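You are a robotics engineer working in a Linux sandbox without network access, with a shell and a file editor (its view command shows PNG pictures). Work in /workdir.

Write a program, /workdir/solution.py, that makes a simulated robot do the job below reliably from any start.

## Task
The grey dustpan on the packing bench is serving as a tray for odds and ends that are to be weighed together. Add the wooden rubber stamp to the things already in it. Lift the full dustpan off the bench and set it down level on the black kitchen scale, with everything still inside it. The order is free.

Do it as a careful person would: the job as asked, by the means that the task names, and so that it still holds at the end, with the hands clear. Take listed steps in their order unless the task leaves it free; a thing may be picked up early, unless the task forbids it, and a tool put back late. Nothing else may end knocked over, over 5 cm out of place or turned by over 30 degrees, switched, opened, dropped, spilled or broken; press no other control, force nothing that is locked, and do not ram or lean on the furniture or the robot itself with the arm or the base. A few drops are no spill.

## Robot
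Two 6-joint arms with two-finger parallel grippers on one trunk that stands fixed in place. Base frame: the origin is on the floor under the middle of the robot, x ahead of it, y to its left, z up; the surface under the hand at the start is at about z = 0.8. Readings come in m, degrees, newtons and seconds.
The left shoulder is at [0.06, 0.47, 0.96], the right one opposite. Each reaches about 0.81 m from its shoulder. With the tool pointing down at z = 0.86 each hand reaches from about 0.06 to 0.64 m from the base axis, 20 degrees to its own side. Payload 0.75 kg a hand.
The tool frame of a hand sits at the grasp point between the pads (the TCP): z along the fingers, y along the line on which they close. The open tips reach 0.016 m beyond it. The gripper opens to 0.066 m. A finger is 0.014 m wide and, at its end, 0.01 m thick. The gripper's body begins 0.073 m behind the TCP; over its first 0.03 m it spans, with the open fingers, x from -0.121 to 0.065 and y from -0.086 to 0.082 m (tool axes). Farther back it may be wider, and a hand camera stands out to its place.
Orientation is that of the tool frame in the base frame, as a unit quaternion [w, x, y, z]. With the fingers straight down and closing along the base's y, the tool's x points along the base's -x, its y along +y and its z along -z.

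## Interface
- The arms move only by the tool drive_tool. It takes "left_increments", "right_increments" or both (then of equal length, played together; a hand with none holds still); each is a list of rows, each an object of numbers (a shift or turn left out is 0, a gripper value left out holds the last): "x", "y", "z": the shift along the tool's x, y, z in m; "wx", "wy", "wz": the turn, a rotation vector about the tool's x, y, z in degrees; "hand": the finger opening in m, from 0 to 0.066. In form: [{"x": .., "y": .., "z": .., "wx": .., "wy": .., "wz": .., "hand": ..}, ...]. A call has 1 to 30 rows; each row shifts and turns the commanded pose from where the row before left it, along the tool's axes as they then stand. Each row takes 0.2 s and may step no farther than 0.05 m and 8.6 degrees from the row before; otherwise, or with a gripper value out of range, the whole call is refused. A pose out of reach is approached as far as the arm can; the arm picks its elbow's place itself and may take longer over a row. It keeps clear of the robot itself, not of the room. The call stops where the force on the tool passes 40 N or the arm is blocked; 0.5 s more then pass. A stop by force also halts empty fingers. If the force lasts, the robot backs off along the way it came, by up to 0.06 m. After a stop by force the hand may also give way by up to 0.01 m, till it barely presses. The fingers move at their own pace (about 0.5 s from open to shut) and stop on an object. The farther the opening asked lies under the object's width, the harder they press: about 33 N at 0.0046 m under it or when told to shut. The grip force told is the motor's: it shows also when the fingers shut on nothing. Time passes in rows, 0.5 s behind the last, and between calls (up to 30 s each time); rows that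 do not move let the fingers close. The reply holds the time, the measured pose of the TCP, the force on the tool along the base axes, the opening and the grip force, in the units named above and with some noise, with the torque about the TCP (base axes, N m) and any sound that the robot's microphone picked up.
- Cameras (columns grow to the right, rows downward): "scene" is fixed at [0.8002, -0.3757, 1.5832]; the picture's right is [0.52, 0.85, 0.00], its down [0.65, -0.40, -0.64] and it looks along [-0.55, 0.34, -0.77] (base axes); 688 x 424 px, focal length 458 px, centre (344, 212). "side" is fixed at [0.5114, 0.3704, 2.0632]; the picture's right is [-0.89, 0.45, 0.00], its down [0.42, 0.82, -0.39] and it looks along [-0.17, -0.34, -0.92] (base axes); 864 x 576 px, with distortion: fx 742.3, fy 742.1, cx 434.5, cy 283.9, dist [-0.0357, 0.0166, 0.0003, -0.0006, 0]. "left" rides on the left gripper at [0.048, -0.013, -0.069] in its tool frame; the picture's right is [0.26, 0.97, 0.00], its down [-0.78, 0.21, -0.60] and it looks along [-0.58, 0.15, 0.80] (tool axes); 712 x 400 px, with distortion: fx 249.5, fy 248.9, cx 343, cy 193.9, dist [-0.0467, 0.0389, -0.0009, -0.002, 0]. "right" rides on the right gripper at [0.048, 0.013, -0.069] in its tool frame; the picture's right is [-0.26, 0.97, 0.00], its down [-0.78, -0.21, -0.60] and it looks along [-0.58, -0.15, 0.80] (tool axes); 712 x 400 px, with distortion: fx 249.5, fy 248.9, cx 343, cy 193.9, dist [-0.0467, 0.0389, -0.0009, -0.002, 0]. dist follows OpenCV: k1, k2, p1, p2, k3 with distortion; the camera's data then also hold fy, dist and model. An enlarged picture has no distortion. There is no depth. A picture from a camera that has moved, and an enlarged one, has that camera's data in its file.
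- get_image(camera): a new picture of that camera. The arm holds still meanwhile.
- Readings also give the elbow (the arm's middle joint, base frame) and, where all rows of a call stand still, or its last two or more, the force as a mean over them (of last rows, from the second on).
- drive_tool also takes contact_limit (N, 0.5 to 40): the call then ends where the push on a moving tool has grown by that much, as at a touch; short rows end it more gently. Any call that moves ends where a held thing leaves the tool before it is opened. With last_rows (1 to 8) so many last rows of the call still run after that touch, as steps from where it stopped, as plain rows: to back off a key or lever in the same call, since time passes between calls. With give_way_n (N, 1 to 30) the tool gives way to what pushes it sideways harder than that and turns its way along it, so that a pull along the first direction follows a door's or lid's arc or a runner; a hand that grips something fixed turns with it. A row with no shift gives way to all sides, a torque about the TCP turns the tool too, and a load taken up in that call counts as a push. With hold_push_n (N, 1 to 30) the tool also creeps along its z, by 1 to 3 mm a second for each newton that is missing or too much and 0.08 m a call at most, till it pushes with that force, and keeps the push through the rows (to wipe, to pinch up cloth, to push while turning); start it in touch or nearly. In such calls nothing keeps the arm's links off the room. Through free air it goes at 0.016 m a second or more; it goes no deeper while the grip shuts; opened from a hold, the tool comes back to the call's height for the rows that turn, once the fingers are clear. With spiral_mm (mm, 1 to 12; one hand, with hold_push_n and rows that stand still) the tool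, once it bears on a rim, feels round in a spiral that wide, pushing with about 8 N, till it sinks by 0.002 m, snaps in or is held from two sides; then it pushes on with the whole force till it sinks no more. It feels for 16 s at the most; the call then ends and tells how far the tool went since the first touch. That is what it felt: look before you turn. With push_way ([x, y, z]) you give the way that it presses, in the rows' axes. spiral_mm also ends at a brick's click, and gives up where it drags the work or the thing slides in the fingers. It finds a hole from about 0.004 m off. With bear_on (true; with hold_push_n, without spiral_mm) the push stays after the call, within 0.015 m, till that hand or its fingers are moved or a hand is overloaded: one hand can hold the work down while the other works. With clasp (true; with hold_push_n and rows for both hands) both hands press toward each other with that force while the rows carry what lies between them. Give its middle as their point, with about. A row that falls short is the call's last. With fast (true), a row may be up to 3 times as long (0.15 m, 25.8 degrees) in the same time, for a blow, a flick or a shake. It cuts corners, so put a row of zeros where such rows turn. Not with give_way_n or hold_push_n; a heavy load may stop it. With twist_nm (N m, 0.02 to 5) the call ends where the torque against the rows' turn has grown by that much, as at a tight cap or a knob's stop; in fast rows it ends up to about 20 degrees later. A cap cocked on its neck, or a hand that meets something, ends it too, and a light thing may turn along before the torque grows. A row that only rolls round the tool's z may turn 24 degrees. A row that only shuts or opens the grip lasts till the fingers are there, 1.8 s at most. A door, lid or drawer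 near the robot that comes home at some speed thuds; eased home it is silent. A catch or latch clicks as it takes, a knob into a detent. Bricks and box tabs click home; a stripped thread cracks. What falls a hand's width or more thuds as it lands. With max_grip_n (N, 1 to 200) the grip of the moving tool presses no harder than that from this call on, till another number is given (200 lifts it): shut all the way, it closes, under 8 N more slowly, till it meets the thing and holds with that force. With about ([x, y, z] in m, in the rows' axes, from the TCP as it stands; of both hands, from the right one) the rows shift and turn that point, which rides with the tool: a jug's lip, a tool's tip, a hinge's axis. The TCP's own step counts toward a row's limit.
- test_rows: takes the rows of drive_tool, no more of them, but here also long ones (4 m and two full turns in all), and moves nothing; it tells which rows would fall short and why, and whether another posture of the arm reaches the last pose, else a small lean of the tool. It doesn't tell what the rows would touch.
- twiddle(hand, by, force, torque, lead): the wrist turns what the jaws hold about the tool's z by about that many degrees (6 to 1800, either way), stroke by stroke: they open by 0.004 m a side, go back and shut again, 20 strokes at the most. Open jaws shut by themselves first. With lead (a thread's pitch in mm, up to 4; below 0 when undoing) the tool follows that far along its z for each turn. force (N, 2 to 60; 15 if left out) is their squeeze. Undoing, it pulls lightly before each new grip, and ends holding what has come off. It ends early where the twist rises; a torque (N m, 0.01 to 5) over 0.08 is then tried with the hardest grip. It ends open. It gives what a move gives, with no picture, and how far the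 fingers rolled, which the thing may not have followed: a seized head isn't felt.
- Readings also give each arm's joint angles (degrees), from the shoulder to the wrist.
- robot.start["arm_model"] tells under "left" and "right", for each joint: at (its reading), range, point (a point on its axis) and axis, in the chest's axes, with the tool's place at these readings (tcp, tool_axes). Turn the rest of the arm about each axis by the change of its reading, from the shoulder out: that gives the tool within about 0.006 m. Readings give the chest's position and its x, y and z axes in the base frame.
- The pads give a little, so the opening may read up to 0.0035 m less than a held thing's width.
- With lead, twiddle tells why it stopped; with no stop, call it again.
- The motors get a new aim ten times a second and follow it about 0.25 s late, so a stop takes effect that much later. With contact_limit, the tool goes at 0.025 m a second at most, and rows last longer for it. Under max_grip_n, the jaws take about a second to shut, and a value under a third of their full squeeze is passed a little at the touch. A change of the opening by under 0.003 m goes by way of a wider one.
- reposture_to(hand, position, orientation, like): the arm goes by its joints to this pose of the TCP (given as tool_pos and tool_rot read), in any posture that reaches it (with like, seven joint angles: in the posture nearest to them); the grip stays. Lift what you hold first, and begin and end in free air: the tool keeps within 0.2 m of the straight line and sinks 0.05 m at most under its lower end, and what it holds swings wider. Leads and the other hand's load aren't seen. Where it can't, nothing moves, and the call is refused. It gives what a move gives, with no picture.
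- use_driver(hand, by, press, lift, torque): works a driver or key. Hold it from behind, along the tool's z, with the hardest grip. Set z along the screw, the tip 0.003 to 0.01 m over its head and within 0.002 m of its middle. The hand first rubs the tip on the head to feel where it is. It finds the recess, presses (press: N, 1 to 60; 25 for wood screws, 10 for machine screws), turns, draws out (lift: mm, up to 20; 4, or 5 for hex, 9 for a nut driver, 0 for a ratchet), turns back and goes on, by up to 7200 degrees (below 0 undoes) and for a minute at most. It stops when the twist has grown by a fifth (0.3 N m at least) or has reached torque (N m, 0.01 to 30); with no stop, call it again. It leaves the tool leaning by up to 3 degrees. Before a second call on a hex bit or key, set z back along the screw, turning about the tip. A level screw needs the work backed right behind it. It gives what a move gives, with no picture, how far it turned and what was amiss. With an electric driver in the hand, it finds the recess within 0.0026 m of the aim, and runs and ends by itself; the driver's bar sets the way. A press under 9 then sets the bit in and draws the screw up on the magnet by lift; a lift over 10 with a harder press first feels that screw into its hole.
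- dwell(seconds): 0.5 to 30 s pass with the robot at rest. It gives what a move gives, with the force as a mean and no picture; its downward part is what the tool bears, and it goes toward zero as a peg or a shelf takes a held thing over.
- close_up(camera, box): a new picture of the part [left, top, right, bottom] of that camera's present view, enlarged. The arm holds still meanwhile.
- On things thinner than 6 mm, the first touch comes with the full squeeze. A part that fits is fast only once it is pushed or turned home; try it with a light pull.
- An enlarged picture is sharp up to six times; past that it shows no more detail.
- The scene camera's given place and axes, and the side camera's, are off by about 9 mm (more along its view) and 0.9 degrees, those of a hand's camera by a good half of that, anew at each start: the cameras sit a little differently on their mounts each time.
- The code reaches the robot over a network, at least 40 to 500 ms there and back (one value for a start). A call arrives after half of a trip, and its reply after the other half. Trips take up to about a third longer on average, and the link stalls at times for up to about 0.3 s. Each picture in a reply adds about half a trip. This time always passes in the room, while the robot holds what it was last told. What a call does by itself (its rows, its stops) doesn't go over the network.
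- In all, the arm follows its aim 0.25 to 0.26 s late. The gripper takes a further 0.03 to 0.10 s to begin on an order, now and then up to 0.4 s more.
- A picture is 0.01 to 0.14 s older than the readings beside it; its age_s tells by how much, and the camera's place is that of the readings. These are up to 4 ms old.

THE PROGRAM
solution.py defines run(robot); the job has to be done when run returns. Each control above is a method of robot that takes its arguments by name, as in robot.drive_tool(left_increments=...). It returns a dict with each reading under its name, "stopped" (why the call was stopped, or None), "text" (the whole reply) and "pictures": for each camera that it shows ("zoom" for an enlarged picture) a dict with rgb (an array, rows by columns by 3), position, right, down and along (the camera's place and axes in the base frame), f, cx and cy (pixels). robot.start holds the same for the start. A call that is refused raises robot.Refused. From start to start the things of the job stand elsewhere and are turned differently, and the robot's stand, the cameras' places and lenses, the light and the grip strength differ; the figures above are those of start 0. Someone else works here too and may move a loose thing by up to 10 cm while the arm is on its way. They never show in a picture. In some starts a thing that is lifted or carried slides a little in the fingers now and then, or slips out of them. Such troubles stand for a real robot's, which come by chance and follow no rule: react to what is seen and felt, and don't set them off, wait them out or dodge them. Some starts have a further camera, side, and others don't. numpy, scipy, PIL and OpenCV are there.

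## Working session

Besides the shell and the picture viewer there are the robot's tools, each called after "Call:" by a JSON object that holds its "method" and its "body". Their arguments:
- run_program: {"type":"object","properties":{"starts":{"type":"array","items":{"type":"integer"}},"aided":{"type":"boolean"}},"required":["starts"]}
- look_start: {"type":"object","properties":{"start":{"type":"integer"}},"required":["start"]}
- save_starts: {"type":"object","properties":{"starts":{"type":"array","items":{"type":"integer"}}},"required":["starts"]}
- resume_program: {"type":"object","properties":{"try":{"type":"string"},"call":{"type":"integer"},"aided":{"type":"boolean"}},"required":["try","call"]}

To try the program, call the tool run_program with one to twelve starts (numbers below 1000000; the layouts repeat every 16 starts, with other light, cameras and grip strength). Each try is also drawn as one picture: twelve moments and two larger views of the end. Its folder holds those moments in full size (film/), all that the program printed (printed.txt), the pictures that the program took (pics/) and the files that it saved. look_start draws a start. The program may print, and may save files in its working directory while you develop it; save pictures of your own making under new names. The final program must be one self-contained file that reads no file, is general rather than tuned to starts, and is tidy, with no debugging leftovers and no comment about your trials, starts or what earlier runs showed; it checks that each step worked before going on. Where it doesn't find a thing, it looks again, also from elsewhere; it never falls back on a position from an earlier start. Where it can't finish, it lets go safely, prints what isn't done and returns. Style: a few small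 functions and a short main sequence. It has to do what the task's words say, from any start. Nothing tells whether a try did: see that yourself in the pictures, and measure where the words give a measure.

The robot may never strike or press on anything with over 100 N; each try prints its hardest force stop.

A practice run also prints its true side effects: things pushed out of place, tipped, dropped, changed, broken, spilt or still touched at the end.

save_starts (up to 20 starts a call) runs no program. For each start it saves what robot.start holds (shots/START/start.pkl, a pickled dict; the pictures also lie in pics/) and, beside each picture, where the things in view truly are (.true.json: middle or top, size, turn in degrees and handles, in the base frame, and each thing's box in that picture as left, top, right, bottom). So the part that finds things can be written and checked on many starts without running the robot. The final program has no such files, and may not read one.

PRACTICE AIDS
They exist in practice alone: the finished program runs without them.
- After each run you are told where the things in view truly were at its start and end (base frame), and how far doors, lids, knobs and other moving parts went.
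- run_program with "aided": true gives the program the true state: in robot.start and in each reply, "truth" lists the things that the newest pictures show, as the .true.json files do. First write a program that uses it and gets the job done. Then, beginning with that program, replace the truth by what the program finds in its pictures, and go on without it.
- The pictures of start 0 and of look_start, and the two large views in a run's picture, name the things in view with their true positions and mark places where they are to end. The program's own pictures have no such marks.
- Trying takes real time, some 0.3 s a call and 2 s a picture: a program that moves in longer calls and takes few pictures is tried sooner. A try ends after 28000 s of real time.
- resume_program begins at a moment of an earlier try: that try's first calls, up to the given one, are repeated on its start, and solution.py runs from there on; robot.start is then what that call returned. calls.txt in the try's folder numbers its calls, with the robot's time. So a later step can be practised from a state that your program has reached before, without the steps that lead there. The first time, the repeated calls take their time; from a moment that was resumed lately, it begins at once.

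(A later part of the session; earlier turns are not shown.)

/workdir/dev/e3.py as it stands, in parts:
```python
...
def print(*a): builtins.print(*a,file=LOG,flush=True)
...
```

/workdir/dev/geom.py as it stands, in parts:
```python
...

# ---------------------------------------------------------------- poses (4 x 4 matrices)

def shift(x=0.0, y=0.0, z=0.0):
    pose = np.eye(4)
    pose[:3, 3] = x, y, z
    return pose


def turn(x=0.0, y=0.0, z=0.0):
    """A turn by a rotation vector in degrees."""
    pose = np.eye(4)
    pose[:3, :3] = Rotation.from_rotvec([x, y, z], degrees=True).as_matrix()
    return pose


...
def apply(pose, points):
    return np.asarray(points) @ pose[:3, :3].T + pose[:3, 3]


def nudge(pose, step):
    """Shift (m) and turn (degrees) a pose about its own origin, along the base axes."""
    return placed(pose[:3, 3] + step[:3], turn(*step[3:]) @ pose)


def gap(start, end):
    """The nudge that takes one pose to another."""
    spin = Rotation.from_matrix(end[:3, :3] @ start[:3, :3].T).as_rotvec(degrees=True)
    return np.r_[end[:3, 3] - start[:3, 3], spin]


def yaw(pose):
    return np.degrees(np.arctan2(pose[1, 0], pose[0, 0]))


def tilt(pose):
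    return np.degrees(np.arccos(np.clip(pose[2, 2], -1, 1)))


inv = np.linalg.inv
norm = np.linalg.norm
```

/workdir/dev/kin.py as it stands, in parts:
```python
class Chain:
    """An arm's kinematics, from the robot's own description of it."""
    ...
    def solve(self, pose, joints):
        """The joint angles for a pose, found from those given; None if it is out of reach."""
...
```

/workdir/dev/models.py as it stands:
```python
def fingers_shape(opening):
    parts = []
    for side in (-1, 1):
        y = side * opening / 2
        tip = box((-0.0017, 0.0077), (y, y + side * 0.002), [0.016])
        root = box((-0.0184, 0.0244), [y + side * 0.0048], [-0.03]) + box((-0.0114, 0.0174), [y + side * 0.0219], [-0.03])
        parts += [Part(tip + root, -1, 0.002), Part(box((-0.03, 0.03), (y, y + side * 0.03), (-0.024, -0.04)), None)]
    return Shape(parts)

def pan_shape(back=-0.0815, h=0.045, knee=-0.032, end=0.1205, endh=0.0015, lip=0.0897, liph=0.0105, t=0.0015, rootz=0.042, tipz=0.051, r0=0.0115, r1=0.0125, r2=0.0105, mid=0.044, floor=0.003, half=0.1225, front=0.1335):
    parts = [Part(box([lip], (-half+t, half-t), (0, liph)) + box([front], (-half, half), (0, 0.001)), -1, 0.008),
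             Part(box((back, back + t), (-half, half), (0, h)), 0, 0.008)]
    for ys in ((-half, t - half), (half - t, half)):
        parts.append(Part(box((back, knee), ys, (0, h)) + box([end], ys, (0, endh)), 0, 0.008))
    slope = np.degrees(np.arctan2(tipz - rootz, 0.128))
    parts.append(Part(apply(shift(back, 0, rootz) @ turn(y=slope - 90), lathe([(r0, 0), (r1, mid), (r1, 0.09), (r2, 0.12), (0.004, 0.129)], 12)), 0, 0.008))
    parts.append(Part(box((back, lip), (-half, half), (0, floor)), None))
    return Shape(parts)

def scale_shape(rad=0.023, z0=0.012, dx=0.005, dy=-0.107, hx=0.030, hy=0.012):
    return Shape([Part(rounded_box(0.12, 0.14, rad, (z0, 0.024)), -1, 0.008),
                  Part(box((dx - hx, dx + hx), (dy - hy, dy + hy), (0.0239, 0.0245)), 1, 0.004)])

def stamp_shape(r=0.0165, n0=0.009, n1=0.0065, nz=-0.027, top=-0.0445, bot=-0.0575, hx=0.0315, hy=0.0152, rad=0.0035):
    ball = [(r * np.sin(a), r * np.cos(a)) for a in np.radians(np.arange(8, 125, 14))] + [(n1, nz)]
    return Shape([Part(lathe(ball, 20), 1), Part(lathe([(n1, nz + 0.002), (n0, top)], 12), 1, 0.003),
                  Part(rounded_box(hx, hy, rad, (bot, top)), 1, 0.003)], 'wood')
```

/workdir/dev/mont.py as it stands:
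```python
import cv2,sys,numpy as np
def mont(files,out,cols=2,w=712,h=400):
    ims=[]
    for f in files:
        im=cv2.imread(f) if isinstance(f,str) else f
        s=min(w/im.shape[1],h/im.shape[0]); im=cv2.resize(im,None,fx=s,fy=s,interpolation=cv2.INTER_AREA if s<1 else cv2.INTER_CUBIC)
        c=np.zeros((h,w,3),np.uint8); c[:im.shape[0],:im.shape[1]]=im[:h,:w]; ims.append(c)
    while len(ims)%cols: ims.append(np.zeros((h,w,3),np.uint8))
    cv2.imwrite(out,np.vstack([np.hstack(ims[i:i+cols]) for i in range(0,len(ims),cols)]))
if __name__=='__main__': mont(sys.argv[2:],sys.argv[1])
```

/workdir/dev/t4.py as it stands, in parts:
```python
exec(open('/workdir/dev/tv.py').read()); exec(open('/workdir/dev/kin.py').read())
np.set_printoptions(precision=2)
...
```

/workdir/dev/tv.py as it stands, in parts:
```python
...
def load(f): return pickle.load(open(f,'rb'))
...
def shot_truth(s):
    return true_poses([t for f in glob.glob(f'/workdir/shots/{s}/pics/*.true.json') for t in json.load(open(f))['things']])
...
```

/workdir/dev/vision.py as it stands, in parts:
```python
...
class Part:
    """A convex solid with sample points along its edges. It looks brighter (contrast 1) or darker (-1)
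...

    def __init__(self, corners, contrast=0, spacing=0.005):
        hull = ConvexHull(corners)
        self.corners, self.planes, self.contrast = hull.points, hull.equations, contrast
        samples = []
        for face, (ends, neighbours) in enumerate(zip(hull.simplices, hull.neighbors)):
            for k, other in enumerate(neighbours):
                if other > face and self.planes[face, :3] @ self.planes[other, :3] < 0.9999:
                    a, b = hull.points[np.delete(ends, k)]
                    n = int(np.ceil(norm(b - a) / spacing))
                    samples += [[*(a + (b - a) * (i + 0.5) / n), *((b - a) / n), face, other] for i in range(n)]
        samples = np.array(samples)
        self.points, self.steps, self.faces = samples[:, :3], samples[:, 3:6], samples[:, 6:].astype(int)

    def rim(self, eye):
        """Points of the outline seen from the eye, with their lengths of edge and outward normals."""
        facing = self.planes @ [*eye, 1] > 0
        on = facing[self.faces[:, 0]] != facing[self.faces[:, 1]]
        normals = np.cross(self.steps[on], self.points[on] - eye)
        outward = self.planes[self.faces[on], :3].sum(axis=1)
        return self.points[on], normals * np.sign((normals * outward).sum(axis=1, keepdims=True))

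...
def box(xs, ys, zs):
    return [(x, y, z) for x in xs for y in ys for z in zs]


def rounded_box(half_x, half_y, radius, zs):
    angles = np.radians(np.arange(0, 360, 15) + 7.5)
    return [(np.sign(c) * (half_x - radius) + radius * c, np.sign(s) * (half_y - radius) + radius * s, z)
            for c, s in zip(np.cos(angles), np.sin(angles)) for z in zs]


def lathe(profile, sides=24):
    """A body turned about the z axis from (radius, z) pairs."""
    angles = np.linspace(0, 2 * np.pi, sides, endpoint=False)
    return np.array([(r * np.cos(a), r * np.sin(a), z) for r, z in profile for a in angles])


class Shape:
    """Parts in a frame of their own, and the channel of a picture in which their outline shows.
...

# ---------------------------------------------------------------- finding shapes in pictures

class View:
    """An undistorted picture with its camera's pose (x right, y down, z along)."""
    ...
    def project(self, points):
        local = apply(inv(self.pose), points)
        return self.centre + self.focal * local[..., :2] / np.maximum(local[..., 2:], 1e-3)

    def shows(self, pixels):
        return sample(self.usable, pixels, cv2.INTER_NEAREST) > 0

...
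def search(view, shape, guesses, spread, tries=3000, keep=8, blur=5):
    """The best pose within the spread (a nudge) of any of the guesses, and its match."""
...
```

```bash
cd /workdir
mkdir -p src; cat > src/0_head.py <<'E'
"""Put the rubber stamp into the dustpan, then set the dustpan down on the kitchen scale.

Things are found by fitting the outlines of simple solid models to the edges in the pictures: roughly
in a fixed camera, and exactly, relative to the fingers, in the camera of the hand that takes them.
Lengths are in metres and angles in degrees; poses are 4 x 4 matrices in the base frame.
"""
import itertools

import cv2
import numpy as np
from numpy.linalg import inv, norm
from scipy.spatial import ConvexHull
from scipy.spatial.transform import Rotation


class Setback(Exception):
    """A step did not work out; the robot has to look again before it goes on."""


E
sed -n '/^# ---.*poses/,/^inv = /p' dev/geom.py | sed '$d' | sed 's/poses (4 x 4 matrices)/poses/' > src/1_poses.py
python3 - <<'E'
v=open('/workdir/dev/vision.py').read()
a,b=v.split('# ---------------------------------------------------------------- finding shapes in pictures')
a=a.replace('''with their lengths of edge and outward normals."""''','''and the outward normals of their planes of sight."""''')
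open('/workdir/src/2_shapes.py','w').write(a+'''def fingers_shape(opening):
    """The ends of the two fingers, in the tool's frame."""
    parts = []
    for side in (-1, 1):
        y = side * opening / 2
        tip = box((-0.0017, 0.0077), (y, y + side * 0.002), [0.016])
        root = box((-0.0184, 0.0244), [y + side * 0.0048], [-0.03]) + box((-0.0114, 0.0174), [y + side * 0.0219], [-0.03])
        parts += [Part(tip + root, -1, 0.002), Part(box((-0.03, 0.03), (y, y + side * 0.03), (-0.024, -0.04)), None)]
    return Shape(parts)


def pan_shape():
    """The dustpan. Its origin is under the middle of its floor, with x toward the lip."""
    back, ridge, half, height = -0.0815, 0.0897, 0.1225, 0.045
    lip = box([ridge], (-0.121, 0.121), (0, 0.0105)) + box([0.1335], (-half, half), (0, 0.001))
    walls = [box((back, -0.032), ys, (0, height)) + box([0.1205], ys, (0, 0.0015)) for ys in ((-half, -0.121), (0.121, half))]
    walls.append(box((back, -0.08), (-half, half), (0, height)))
    handle = lathe([(0.0115, 0), (0.0125, 0.044), (0.0125, 0.09), (0.0105, 0.12), (0.004, 0.129)], 12)
    handle = apply(shift(back, 0, 0.042) @ turn(y=-86), handle)
    floor = box((back, ridge), (-half, half), (0, 0.003))
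    return Shape([Part(lip, -1), Part(handle), Part(floor, None)] + [Part(wall) for wall in walls])


def scale_shape():
    """The scale. Its origin is under its middle, with the display and the tare button toward -y."""
    display = box((-0.031, 0.031), (-0.119, -0.095), (0.0239, 0.0245))
    return Shape([Part(rounded_box(0.12, 0.14, 0.023, (0.016, 0.024)), -1), Part(display, 1, 0.004)])


def stamp_shape():
    """The stamp. Its origin is the middle of its knob. The block's long sides may bear a label."""
    knob = [(KNOB * np.sin(a), KNOB * np.cos(a)) for a in np.radians(np.arange(8, 125, 14))] + [(0.0065, -0.027)]
    neck = [(0.0065, -0.025), (0.009, -0.0445)]
    top = rounded_box(0.0315, 0.0152, 0.0035, (-0.0445, -0.047))
    ends = [apply(shift(x), rounded_box(0.004, 0.0152, 0.0035, (-0.045, -0.0575))) for x in (-0.0275, 0.0275)]
    middle = box((-0.027, 0.027), (-0.0148, 0.0148), (-0.046, -0.061))
    wooden = [lathe(knob, 20), lathe(neck, 12), top, *ends]
    return Shape([Part(corners, 1, 0.003) for corners in wooden] + [Part(middle, None)], 'wood')


BENCH = 0.8
SCALE_TOP = 0.024
PAN_FLOOR = 0.004
KNOB = 0.0165
KNOB_HEIGHT = 0.061
PAN, SCALE, STAMP = pan_shape(), scale_shape(), stamp_shape()


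''')
s=open('/workdir/src/2_shapes.py').read().replace('contrast=0, spacing=0.005','contrast=0, spacing=0.008'); open('/workdir/src/2_shapes.py','w').write(s)
open('/workdir/src/3_vision.py','w').write('# ---------------------------------------------------------------- finding shapes in pictures'+b+'\n\n')
k=open('/workdir/dev/kin.py').read()
open('/workdir/src/4_chain.py','w').write('# ---------------------------------------------------------------- the arms\n\n'+k+'\n\n')
E
cat > src/5_arm.py <<'E'
DOWN = turn(y=180)
WIDE_OPEN = 0.066


class Arm:
    """One arm with its gripper and its hand camera."""

    def __init__(self, robot, side):
        self.robot, self.side, self.reply = robot, side, robot.start
        self.chain = Chain(robot.start, side)
        self.given_mount = inv(self.pose()) @ View(robot.start['pictures'][side]).pose
        self.mount, self.mount_match = self.given_mount, 0.0
        self.rest = shift(0.24, self.chain.points[1, 1], 1.13) @ turn(y=-30) @ DOWN
        self.rest_joints = self.chain.solve(self.rest, self.chain.at)

    def pose(self):
        w, x, y, z = self.reply[self.side + '_tool_rot']
        pose = shift(*self.reply[self.side + '_tool_pos'])
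        pose[:3, :3] = Rotation.from_quat([x, y, z, w]).as_matrix()
        return pose

    def opening(self):
        return self.reply[self.side + '_gripper_width']

    def holds(self):
        return self.opening() > 0.008 and self.reply[self.side + '_gripper_force'] > 5

    def reaches(self, *poses):
        """Whether the arm gets to these poses in turn, neither stretched out nor near a joint's limit."""
        chain, joints = self.chain, self.rest_joints
        stretch = norm(np.diff(chain.points[[1, 2, 4]], axis=0), axis=1).sum() - 0.022
        wrist = apply(inv(chain.tool), chain.points[4])
        if any(norm(apply(pose, wrist) - chain.points[1]) > stretch for pose in poses):
            return False
        for pose in poses:
            joints = chain.solve(pose, joints)
            if joints is None or np.abs(joints[:, None] - chain.limits).min() < 10:
                return False
        return True

    def drive(self, rows, **options):
        for first in range(0, len(rows), 30):
            self.reply = self.robot.drive_tool(**{self.side + '_increments': rows[first:first + 30]}, **options)
            if self.reply['stopped']:
                raise Setback(f"the {self.side} arm was stopped: {self.reply['stopped']}")

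    def glide(self, target, pace=0.03):
        """One straight move toward a pose, by about this far a row."""
        pose = self.pose()
        whole = gap(pose, target)
        count = int(max(norm(whole[:3]) / pace, norm(whole[3:]) / (200 * pace))) + 1
        rows = []
        for _ in range(count):
            step = gap(np.eye(4), inv(pose) @ nudge(pose, whole / count))
            rows.append(dict(zip(('x', 'y', 'z', 'wx', 'wy', 'wz'), step.tolist())))
            pose = nudge(pose, whole / count)
        self.drive(rows)

    def move(self, target, pace=0.03, tolerance=0.003):
        """Go to a pose, and make up for what the soft joints leave of the way."""
        for _ in range(5):
            self.glide(target, pace)
            miss = gap(self.pose(), target)
            if norm(miss[:3]) < tolerance and norm(miss[3:]) < 400 * tolerance:
                return

    def grip(self, opening):
        self.drive([{'hand': opening}])

    def touch_down(self, seconds):
        """Sink straight down until what is held bears lightly on what is under it."""
        self.drive([{}] * int(seconds / 0.2), hold_push_n=1.5, push_way=(-self.pose()[2, :3]).tolist())

    def travel(self, target):
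        """Go to a pose by way of the free air over the bench."""
        here = self.pose()
        height = max(BENCH + 0.17, min(here[2, 3], target[2, 3]))
        for pose in (here, target):
            if pose[2, 3] < height - 0.02:
                self.glide(pose @ shift(z=(height - pose[2, 3]) / min(pose[2, 2], -0.5)))
        self.move(target, tolerance=0.006)

    def park(self):
        if norm(gap(self.pose(), self.rest)[:3]) > 0.03:
            self.travel(self.rest)

    def look(self):
        """A picture of the hand camera, placed by where its fingers appear, and with them masked out."""
        view = View(self.robot.get_image(camera=self.side)['pictures'][self.side])
        tool = view.pose @ inv(self.given_mount)
        if self.mount_match < 0.85 and not self.holds():
            seen, quality = search(view, fingers_shape(self.opening()), [tool] * 3, [0.012] * 3 + [0.7] * 3, blur=7)
            if quality > self.mount_match:
                self.mount, self.mount_match = inv(seen) @ view.pose, quality
        view.pose = tool @ self.mount
        for side in (-1, 1):
            corners = np.array([(0.010, -0.002, 0.018), (-0.004, -0.002, 0.018), (-0.02, 0.003, -0.03), (0.019, 0.028, -0.03)])
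            tip_near, tip_far, root_far, root_near = view.project(apply(tool, (corners + [0, self.opening() / 2, 0]) * [1, side, 1]))
            cover = [tip_near, tip_far, tip_far + 20 * (root_far - tip_far), tip_near + 20 * (root_near - tip_near)]
            cv2.fillConvexPoly(view.usable, np.array(cover, np.int32), 0)
        return view


E
cat > src/6_find.py <<'E'
# ---------------------------------------------------------------- finding the things on the bench

WORK_AREA = box((0.22, 0.62), (-0.52, 0.34), (BENCH, BENCH + 0.08))
RESTING = [0.05, 0.05, 0.012, 1.5, 1.5, 15]
NEARBY = [0.02, 0.02, 0.015, 6, 6, 8]
FROM_HAND = [0.03, 0.03, 0.025, 7, 7, 9]


def close_view(robot, camera, points):
    """An enlarged picture of a fixed camera that takes in these points."""
    whole = View(robot.start['pictures'][camera])
    size = np.array(whole.usable.shape[::-1])
    pixels = whole.project(np.array(points))
    low = np.clip(pixels.min(axis=0), 0, size - 60)
    high = np.clip(pixels.max(axis=0), low + 60, size)
    return View(robot.close_up(camera=camera, box=[int(v) for v in (*low, *high)])['pictures']['zoom'])


def surroundings(shape, pose, margin):
    corners = apply(pose, np.concatenate([part.corners for part in shape.parts]))
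    return np.concatenate([corners + step for step in box(*[(-margin, margin)] * 3)])


def along_ray(view, point, height):
    """The point at this height on the camera's line of sight through the given one."""
    eye = view.pose[:3, 3]
    return eye + (point - eye) * (height - eye[2]) / (point[2] - eye[2])


def standing(view, pose, height):
    """A fitted pose, set upright at a known height: a picture tells little of how far off a thing is."""
    return shift(*along_ray(view, pose[:3, 3], height)) @ turn(z=yaw(pose))


def bench_grid(yaws):
    return [shift(x, y, BENCH) @ turn(z=a) for x in (0.32, 0.42, 0.52) for y in np.arange(-0.4, 0.31, 0.1) for a in yaws]


def find_scale(view):
    pose, quality = search(view, SCALE, bench_grid(range(0, 180, 30)), RESTING, tries=1000)
    if pose is None:
        return None, 0.0
    return search(view, SCALE, [pose, pose @ turn(z=180)], [0.008, 0.008, 0.01, 1, 1, 2], tries=500)


def find_pan(view):
    pose, quality = search(view, PAN, bench_grid((-30, 0, 30)), RESTING, tries=1500)
    return (None, 0.0) if pose is None else search(view, PAN, [pose] * 4, NEARBY)


def wooden_spots(view):
    """Places on the bench where something of about the stamp's colour and size shows."""
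    count, _, stats, middles = cv2.connectedComponentsWithStats((view.channels['wood'] > 1).astype(np.uint8) * view.usable)
    spots = []
    for area, pixel in zip(stats[1:, cv2.CC_STAT_AREA], middles[1:]):
        spot = along_ray(view, apply(view.pose, [*(pixel - view.centre) / view.focal, 1]), BENCH + 0.03)
        size = area * (apply(inv(view.pose), spot)[2] / view.focal[0]) ** 2
        if 4e-4 < size < 1.2e-2 and np.all(spot[:2] > WORK_AREA[0][:2]) and np.all(spot[:2] < WORK_AREA[-1][:2]):
            spots.append(spot)
    return spots


def stamp_guesses(spot):
    """The ways in which the stamp can rest around a spot: upright, on a long side, or on an end."""
    upright = [shift(*spot[:2], BENCH + KNOB_HEIGHT) @ turn(z=a) for a in range(0, 180, 30)]
    lying = [shift(*spot[:2], BENCH + 0.02) @ turn(z=a) @ fallen @ shift(z=0.03)
             for fallen in (turn(x=90), turn(y=105)) for a in range(0, 360, 30)]
    return upright + lying


def find_stamp(view):
    guesses = [guess for spot in wooden_spots(view) for guess in stamp_guesses(spot)]
    return search(view, STAMP, guesses, [0.03, 0.03, 0.01, 4, 4, 15], tries=800, keep=12, blur=3)


E
cat > dev/lib.py <<'E'
import pickle,glob,sys,json,time,os
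for f in sorted(glob.glob('/workdir/src/*.py')): exec(compile(open(f).read(),f,'exec'))
exec('\n'.join(l for l in open('/workdir/dev/tv.py').read().split('\n') if not l.startswith("for f in ('geom'")))
E
cat > dev/t5.py <<'E'
exec(open('/workdir/dev/lib.py').read())
for s in map(int,sys.argv[2:]):
    st=load(f'shots/{s}/start.pkl'); tp=shot_truth(s)
    if sys.argv[1] not in st['pictures']: continue
    v=View(st['pictures'][sys.argv[1]]); line=f'{s:2d}'
    for k,fn in(('scale',find_scale),('pan',find_pan),('stamp',find_stamp)):
        t=time.time(); P,m=fn(v)
        if P is None: line+=f' | {k} none'; continue
        Q=standing(v,P,tp[k][2,3]); e=gap(tp[k],Q); a=(e[5]+90)%180-90 if k=='stamp' else e[5]
        line+=f' | {k} {m:.2f} {time.time()-t:.0f}s {e[0]*1e3:4.0f} {e[1]*1e3:4.0f} z{(P[2,3]-tp[k][2,3])*1e3:4.0f} a{a:4.0f} t{tilt(P):2.0f}'
    print(line,len(wooden_spots(v)),flush=True)
E
export OMP_NUM_THREADS=1 OPENBLAS_NUM_THREADS=1; python3 dev/t5.py scene $(seq 0 9) > pics/o1.txt & python3 dev/t5.py scene $(seq 10 19) > pics/o2.txt; wait; cat pics/o1.txt pics/o2.txt
```

```text
 0 | scale 0.81 5s   10    5 z -10 a   1 t 6 | pan 0.75 4s    2   -2 z -15 a   0 t 1 | stamp 0.69 2s    3    0 z -20 a  -4 t 1 3
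 1 | scale 0.79 4s   20   -0 z   4 a   0 t 5 | pan 0.76 4s   15    3 z   4 a  -1 t 0 | stamp 0.71 2s   12   -0 z -14 a  -0 t 2 2
 2 | scale 0.83 4s   -5    8 z  -0 a  -1 t 4 | pan 0.75 4s   -8   10 z   1 a  -0 t 1 | stamp 0.72 2s   -9    7 z -15 a  -2 t 1 2
 3 | scale 0.79 5s   21    4 z  29 a   0 t 1 | pan 0.80 4s    8   -3 z   1 a   1 t 1 | stamp 0.69 3s   11   -7 z   2 a   0 t 3 3
 4 | scale 0.82 4s   14    0 z  -3 a  -0 t 4 | pan 0.75 3s    3   -0 z  -3 a   0 t 1 | stamp 0.74 2s    6   -1 z  -7 a   1 t 2 3
 5 | scale 0.80 4s   27  -14 z  -5 a   0 t 4 | pan 0.74 4s   15  -19 z  -9 a   1 t 1 | stamp 0.73 2s   16  -16 z -14 a   1 t 2 3
 6 | scale 0.80 4s   -6    3 z  27 a  -0 t 2 | pan 0.81 4s  -16    2 z  -2 a   1 t 1 | stamp 0.70 3s  -16   -2 z  -7 a  -1 t 3 4
 7 | scale 0.80 4s   15  -14 z  13 a  -1 t 2 | pan 0.81 4s   10   -9 z  -4 a   1 t 3 | stamp 0.72 4s    9  -11 z -15 a   1 t 2 3
 8 | scale 0.84 5s   21   26 z   9 a  -1 t 1 | pan 0.81 4s    7   12 z -15 a   1 t 1 | stamp 0.68 3s   10   13 z  -8 a   2 t 5 3
 9 | scale 0.75 3s   -3  -13 z  -0 a   1 t 6 | pan 0.73 3s  -12  -17 z  -8 a   0 t 1 | stamp 0.71 2s  -11  -17 z -19 a   0 t 1 2
10 | scale 0.65 4s    2  -11 z  12 a   2 t 3 | pan 0.79 4s   -2   -5 z  11 a   1 t 2 | stamp 0.67 2s    4  -12 z  -8 a  -1 t 3 2
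11 | scale 0.61 4s   12   13 z  13 a-180 t 2 | pan 0.69 4s   -1   -0 z -21 a   2 t 3 | stamp 0.70 3s    3    2 z -17 a   0 t 3 3
12 | scale 0.79 4s   -7   13 z  15 a  -0 t 4 | pan 0.75 5s   -5   19 z  10 a  -1 t 1 | stamp 0.73 3s   -7   16 z  -7 a  -0 t 1 3
13 | scale 0.79 4s   35   10 z  21 a  -0 t 1 | pan 0.80 4s   22    3 z -12 a   1 t 0 | stamp 0.70 2s   22    4 z -23 a   1 t 3 3
14 | scale 0.73 4s   13   -2 z  11 a   2 t 4 | pan 0.72 3s   -1   -3 z  -2 a   1 t 1 | stamp 0.70 2s    2   -1 z -10 a   0 t 3 2
15 | scale 0.73 4s   20  -28 z   0 a   1 t 4 | pan 0.76 3s   13  -41 z -23 a   0 t 1 | stamp 0.71 2s   12  -34 z -10 a  -2 t 1 3
16 | scale 0.67 3s   16   -3 z   8 a   2 t 3 | pan 0.75 4s   -1   -7 z  -8 a   1 t 0 | stamp 0.70 2s    4   -7 z -16 a   2 t 2 2
17 | scale 0.83 4s    6  -10 z   1 a  -0 t 6 | pan 0.77 4s   -0   -8 z  -0 a  -0 t 1 | stamp 0.70 2s   -1   -9 z -16 a   1 t 2 2
18 | scale 0.62 6s   13   14 z  20 a   1 t 4 | pan 0.72 4s   -1   16 z   6 a   1 t 1 | stamp 0.69 2s    4   11 z -10 a   1 t 1 2
19 | scale 0.79 4s   12    1 z  28 a   0 t 0 | pan 0.80 3s    4   -3 z  -1 a   0 t 1 | stamp 0.69 2s    4   -9 z   4 a  -0 t 3 3
```

```bash
cd /workdir && ls -la . src dev runs && wc -l src/* && cat src/0_head.py src/1_poses.py src/2_shapes.py
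```

```text
.:
total 44
drwxr-xr-x  8 agent agent 4096 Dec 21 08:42 .
drwxr-xr-x 22 root  root  4096 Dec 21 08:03 ..
drwxr-xr-x  2 agent agent 4096 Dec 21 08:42 dev
drwxr-xr-x  2 agent agent 4096 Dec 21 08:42 pics
drwxr-xr-x  9 agent agent 4096 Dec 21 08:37 runs
drwxr-xr-x 22 agent agent 4096 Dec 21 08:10 shots
-rw-r--r--  1 agent agent 2299 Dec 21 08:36 solution.py
drwxr-xr-x  2 agent agent 4096 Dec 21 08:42 src
drwxr-xr-x  3 agent agent 4096 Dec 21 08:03 start0
-rw-r--r--  1 agent agent  753 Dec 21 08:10 summ.py

dev:
total 193524
drwxr-xr-x 2 agent agent      4096 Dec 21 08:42 .
drwxr-xr-x 8 agent agent      4096 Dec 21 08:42 ..
-rw-r--r-- 1 agent agent      1833 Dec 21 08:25 ba.py
-rw-r--r-- 1 agent agent      2697 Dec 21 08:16 base.py
-rw-r--r-- 1 agent agent      1253 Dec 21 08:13 e1.py
-rw-r--r-- 1 agent agent      1465 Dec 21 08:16 e2.py
-rw-r--r-- 1 agent agent      2402 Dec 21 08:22 e3.py
-rw-r--r-- 1 agent agent       946 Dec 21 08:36 e4.py
-rw-r--r-- 1 agent agent      3036 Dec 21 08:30 fitf.py
-rw-r--r-- 1 agent agent      1339 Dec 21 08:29 geom.py
-rw-r--r-- 1 agent agent      1819 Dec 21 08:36 kin.py
-rw-r--r-- 1 agent agent       238 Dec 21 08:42 lib.py
-rw-r--r-- 1 agent agent      1962 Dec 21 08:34 models.py
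-rw-r--r-- 1 agent agent       588 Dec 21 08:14 mont.py
-rw-r--r-- 1 agent agent       345 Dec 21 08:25 pm.py
-rw-r--r-- 1 agent agent 198065507 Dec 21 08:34 shapedata.pkl
-rw-r--r-- 1 agent agent       791 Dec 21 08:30 t1.py
-rw-r--r-- 1 agent agent      1667 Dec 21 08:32 t2.py
-rw-r--r-- 1 agent agent       651 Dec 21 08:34 t3.py
-rw-r--r-- 1 agent agent       823 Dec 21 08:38 t4.py
-rw-r--r-- 1 agent agent       683 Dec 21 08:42 t5.py
-rw-r--r-- 1 agent agent      1287 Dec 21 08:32 tune.py
-rw-r--r-- 1 agent agent      1634 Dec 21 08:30 tv.py
-rw-r--r-- 1 agent agent     12056 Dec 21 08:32 vision.py

runs:
total 36
drwxr-xr-x 9 agent agent 4096 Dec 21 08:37 .
drwxr-xr-x 8 agent agent 4096 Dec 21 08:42 ..
drwxr-xr-x 4 agent agent 4096 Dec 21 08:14 002_start0
drwxr-xr-x 4 agent agent 4096 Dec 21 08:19 003_start0
drwxr-xr-x 4 agent agent 4096 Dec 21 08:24 004_start10
drwxr-xr-x 4 agent agent 4096 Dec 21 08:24 004_start4
drwxr-xr-x 4 agent agent 4096 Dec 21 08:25 004_start7
drwxr-xr-x 4 agent agent 4096 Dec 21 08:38 005_start21
drwxr-xr-x 4 agent agent 4096 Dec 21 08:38 005_start3

src:
total 52
drwxr-xr-x 2 agent agent 4096 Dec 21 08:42 .
drwxr-xr-x 8 agent agent 4096 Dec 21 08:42 ..
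-rw-r--r-- 1 agent agent  663 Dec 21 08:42 0_head.py
-rw-r--r-- 1 agent agent 1166 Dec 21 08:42 1_poses.py
-rw-r--r-- 1 agent agent 6067 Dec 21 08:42 2_shapes.py
-rw-r--r-- 1 agent agent 8402 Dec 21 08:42 3_vision.py
-rw-r--r-- 1 agent agent 1898 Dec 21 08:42 4_chain.py
-rw-r--r-- 1 agent agent 4754 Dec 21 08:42 5_arm.py
-rw-r--r-- 1 agent agent 3299 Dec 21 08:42 6_find.py
   19 src/0_head.py
   45 src/1_poses.py
  118 src/2_shapes.py
  145 src/3_vision.py
   39 src/4_chain.py
  103 src/5_arm.py
   75 src/6_find.py
  544 total
"""Put the rubber stamp into the dustpan, then set the dustpan down on the kitchen scale.

Things are found by fitting the outlines of simple solid models to the edges in the pictures: roughly
in a fixed camera, and exactly, relative to the fingers, in the camera of the hand that takes them.
Lengths are in metres and angles in degrees; poses are 4 x 4 matrices in the base frame.
"""
import itertools

import cv2
import numpy as np
from numpy.linalg import inv, norm
from scipy.spatial import ConvexHull
from scipy.spatial.transform import Rotation


class Setback(Exception):
    """A step did not work out; the robot has to look again before it goes on."""


# ---------------------------------------------------------------- poses

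def shift(x=0.0, y=0.0, z=0.0):
    pose = np.eye(4)
    pose[:3, 3] = x, y, z
    return pose


def turn(x=0.0, y=0.0, z=0.0):
    """A turn by a rotation vector in degrees."""
    pose = np.eye(4)
    pose[:3, :3] = Rotation.from_rotvec([x, y, z], degrees=True).as_matrix()
    return pose


def placed(position, axes):
    """The pose with this position and the axes of another pose."""
    pose = axes.copy()
    pose[:3, 3] = position
    return pose


def apply(pose, points):
    return np.asarray(points) @ pose[:3, :3].T + pose[:3, 3]


def nudge(pose, step):
    """Shift (m) and turn (degrees) a pose about its own origin, along the base axes."""
    return placed(pose[:3, 3] + step[:3], turn(*step[3:]) @ pose)


def gap(start, end):
    """The nudge that takes one pose to another."""
    spin = Rotation.from_matrix(end[:3, :3] @ start[:3, :3].T).as_rotvec(degrees=True)
    return np.r_[end[:3, 3] - start[:3, 3], spin]


def yaw(pose):
    return np.degrees(np.arctan2(pose[1, 0], pose[0, 0]))


def tilt(pose):
    return np.degrees(np.arccos(np.clip(pose[2, 2], -1, 1)))


# ---------------------------------------------------------------- shapes made of convex parts

class Part:
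    """A convex solid with sample points along its edges. It looks brighter (contrast 1) or darker (-1)
    than what is around it, or either (0); with contrast None it only hides other parts."""

    def __init__(self, corners, contrast=0, spacing=0.008):
        hull = ConvexHull(corners)
        self.corners, self.planes, self.contrast = hull.points, hull.equations, contrast
        samples = []
        for face, (ends, neighbours) in enumerate(zip(hull.simplices, hull.neighbors)):
            for k, other in enumerate(neighbours):
                if other > face and self.planes[face, :3] @ self.planes[other, :3] < 0.9999:
                    a, b = hull.points[np.delete(ends, k)]
                    n = int(np.ceil(norm(b - a) / spacing))
                    samples += [[*(a + (b - a) * (i + 0.5) / n), *((b - a) / n), face, other] for i in range(n)]
        samples = np.array(samples)
        self.points, self.steps, self.faces = samples[:, :3], samples[:, 3:6], samples[:, 6:].astype(int)

    def rim(self, eye):
        """Points of the outline seen from the eye, and the outward normals of their planes of sight."""
        facing = self.planes @ [*eye, 1] > 0
        on = facing[self.faces[:, 0]] != facing[self.faces[:, 1]]
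        normals = np.cross(self.steps[on], self.points[on] - eye)
        outward = self.planes[self.faces[on], :3].sum(axis=1)
        return self.points[on], normals * np.sign((normals * outward).sum(axis=1, keepdims=True))

    def hides(self, eye, points, depth):
        """Which of the rays from the eye to the points, cut to this share of their length, hit the part."""
        slope = (points - eye) @ self.planes[:, :3].T
        with np.errstate(divide='ignore', invalid='ignore'):
            meet = -(self.planes @ [*eye, 1]) / slope
        enter = np.where(slope < 0, meet, 0).max(axis=1)
        leave = np.where(slope > 0, meet, np.inf).min(axis=1)
        return enter < np.minimum(leave, depth)


def box(xs, ys, zs):
    return [(x, y, z) for x in xs for y in ys for z in zs]


def rounded_box(half_x, half_y, radius, zs):
    angles = np.radians(np.arange(0, 360, 15) + 7.5)
    return [(np.sign(c) * (half_x - radius) + radius * c, np.sign(s) * (half_y - radius) + radius * s, z)
            for c, s in zip(np.cos(angles), np.sin(angles)) for z in zs]


def lathe(profile, sides=24):
    """A body turned about the z axis from (radius, z) pairs."""
    angles = np.linspace(0, 2 * np.pi, sides, endpoint=False)
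    return np.array([(r * np.cos(a), r * np.sin(a), z) for r, z in profile for a in angles])


class Shape:
    """Parts in a frame of their own, and the channel of a picture in which their outline shows.
    Where that channel is a colour, only the outer outline of the whole shows."""

    def __init__(self, parts, channel='light'):
        self.parts, self.channel = parts, channel

    def outline(self, eye):
        """Visible outline points, the normals of their planes of sight, and their contrasts."""
        depth = 0.99 if self.channel == 'light' else np.inf
        rims = [(i, *part.rim(eye)) for i, part in enumerate(self.parts) if part.contrast is not None]
        owner = np.concatenate([[i] * len(points) for i, points, _ in rims]).astype(int)
        points, normals = (np.concatenate([rim[k] for rim in rims]) for k in (1, 2))
        seen = ~np.any([part.hides(eye, points, depth) & (owner != i) for i, part in enumerate(self.parts)], axis=0)
        return points[seen], normals[seen], np.array([self.parts[i].contrast for i in owner[seen]])


def fingers_shape(opening):
    """The ends of the two fingers, in the tool's frame."""
    parts = []
    for side in (-1, 1):
        y = side * opening / 2
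        tip = box((-0.0017, 0.0077), (y, y + side * 0.002), [0.016])
        root = box((-0.0184, 0.0244), [y + side * 0.0048], [-0.03]) + box((-0.0114, 0.0174), [y + side * 0.0219], [-0.03])
        parts += [Part(tip + root, -1, 0.002), Part(box((-0.03, 0.03), (y, y + side * 0.03), (-0.024, -0.04)), None)]
    return Shape(parts)


def pan_shape():
    """The dustpan. Its origin is under the middle of its floor, with x toward the lip."""
    back, ridge, half, height = -0.0815, 0.0897, 0.1225, 0.045
    lip = box([ridge], (-0.121, 0.121), (0, 0.0105)) + box([0.1335], (-half, half), (0, 0.001))
    walls = [box((back, -0.032), ys, (0, height)) + box([0.1205], ys, (0, 0.0015)) for ys in ((-half, -0.121), (0.121, half))]
    walls.append(box((back, -0.08), (-half, half), (0, height)))
    handle = lathe([(0.0115, 0), (0.0125, 0.044), (0.0125, 0.09), (0.0105, 0.12), (0.004, 0.129)], 12)
    handle = apply(shift(back, 0, 0.042) @ turn(y=-86), handle)
    floor = box((back, ridge), (-half, half), (0, 0.003))
    return Shape([Part(lip, -1), Part(handle), Part(floor, None)] + [Part(wall) for wall in walls])


def scale_shape():
    """The scale. Its origin is under its middle, with the display and the tare button toward -y."""
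    display = box((-0.031, 0.031), (-0.119, -0.095), (0.0239, 0.0245))
    return Shape([Part(rounded_box(0.12, 0.14, 0.023, (0.016, 0.024)), -1), Part(display, 1, 0.004)])


def stamp_shape():
    """The stamp. Its origin is the middle of its knob. The block's long sides may bear a label."""
    knob = [(KNOB * np.sin(a), KNOB * np.cos(a)) for a in np.radians(np.arange(8, 125, 14))] + [(0.0065, -0.027)]
    neck = [(0.0065, -0.025), (0.009, -0.0445)]
    top = rounded_box(0.0315, 0.0152, 0.0035, (-0.0445, -0.047))
    ends = [apply(shift(x), rounded_box(0.004, 0.0152, 0.0035, (-0.045, -0.0575))) for x in (-0.0275, 0.0275)]
    middle = box((-0.027, 0.027), (-0.0148, 0.0148), (-0.046, -0.061))
    wooden = [lathe(knob, 20), lathe(neck, 12), top, *ends]
    return Shape([Part(corners, 1, 0.003) for corners in wooden] + [Part(middle, None)], 'wood')


BENCH = 0.8
SCALE_TOP = 0.024
PAN_FLOOR = 0.004
KNOB = 0.0165
KNOB_HEIGHT = 0.061
PAN, SCALE, STAMP = pan_shape(), scale_shape(), stamp_shape()
```

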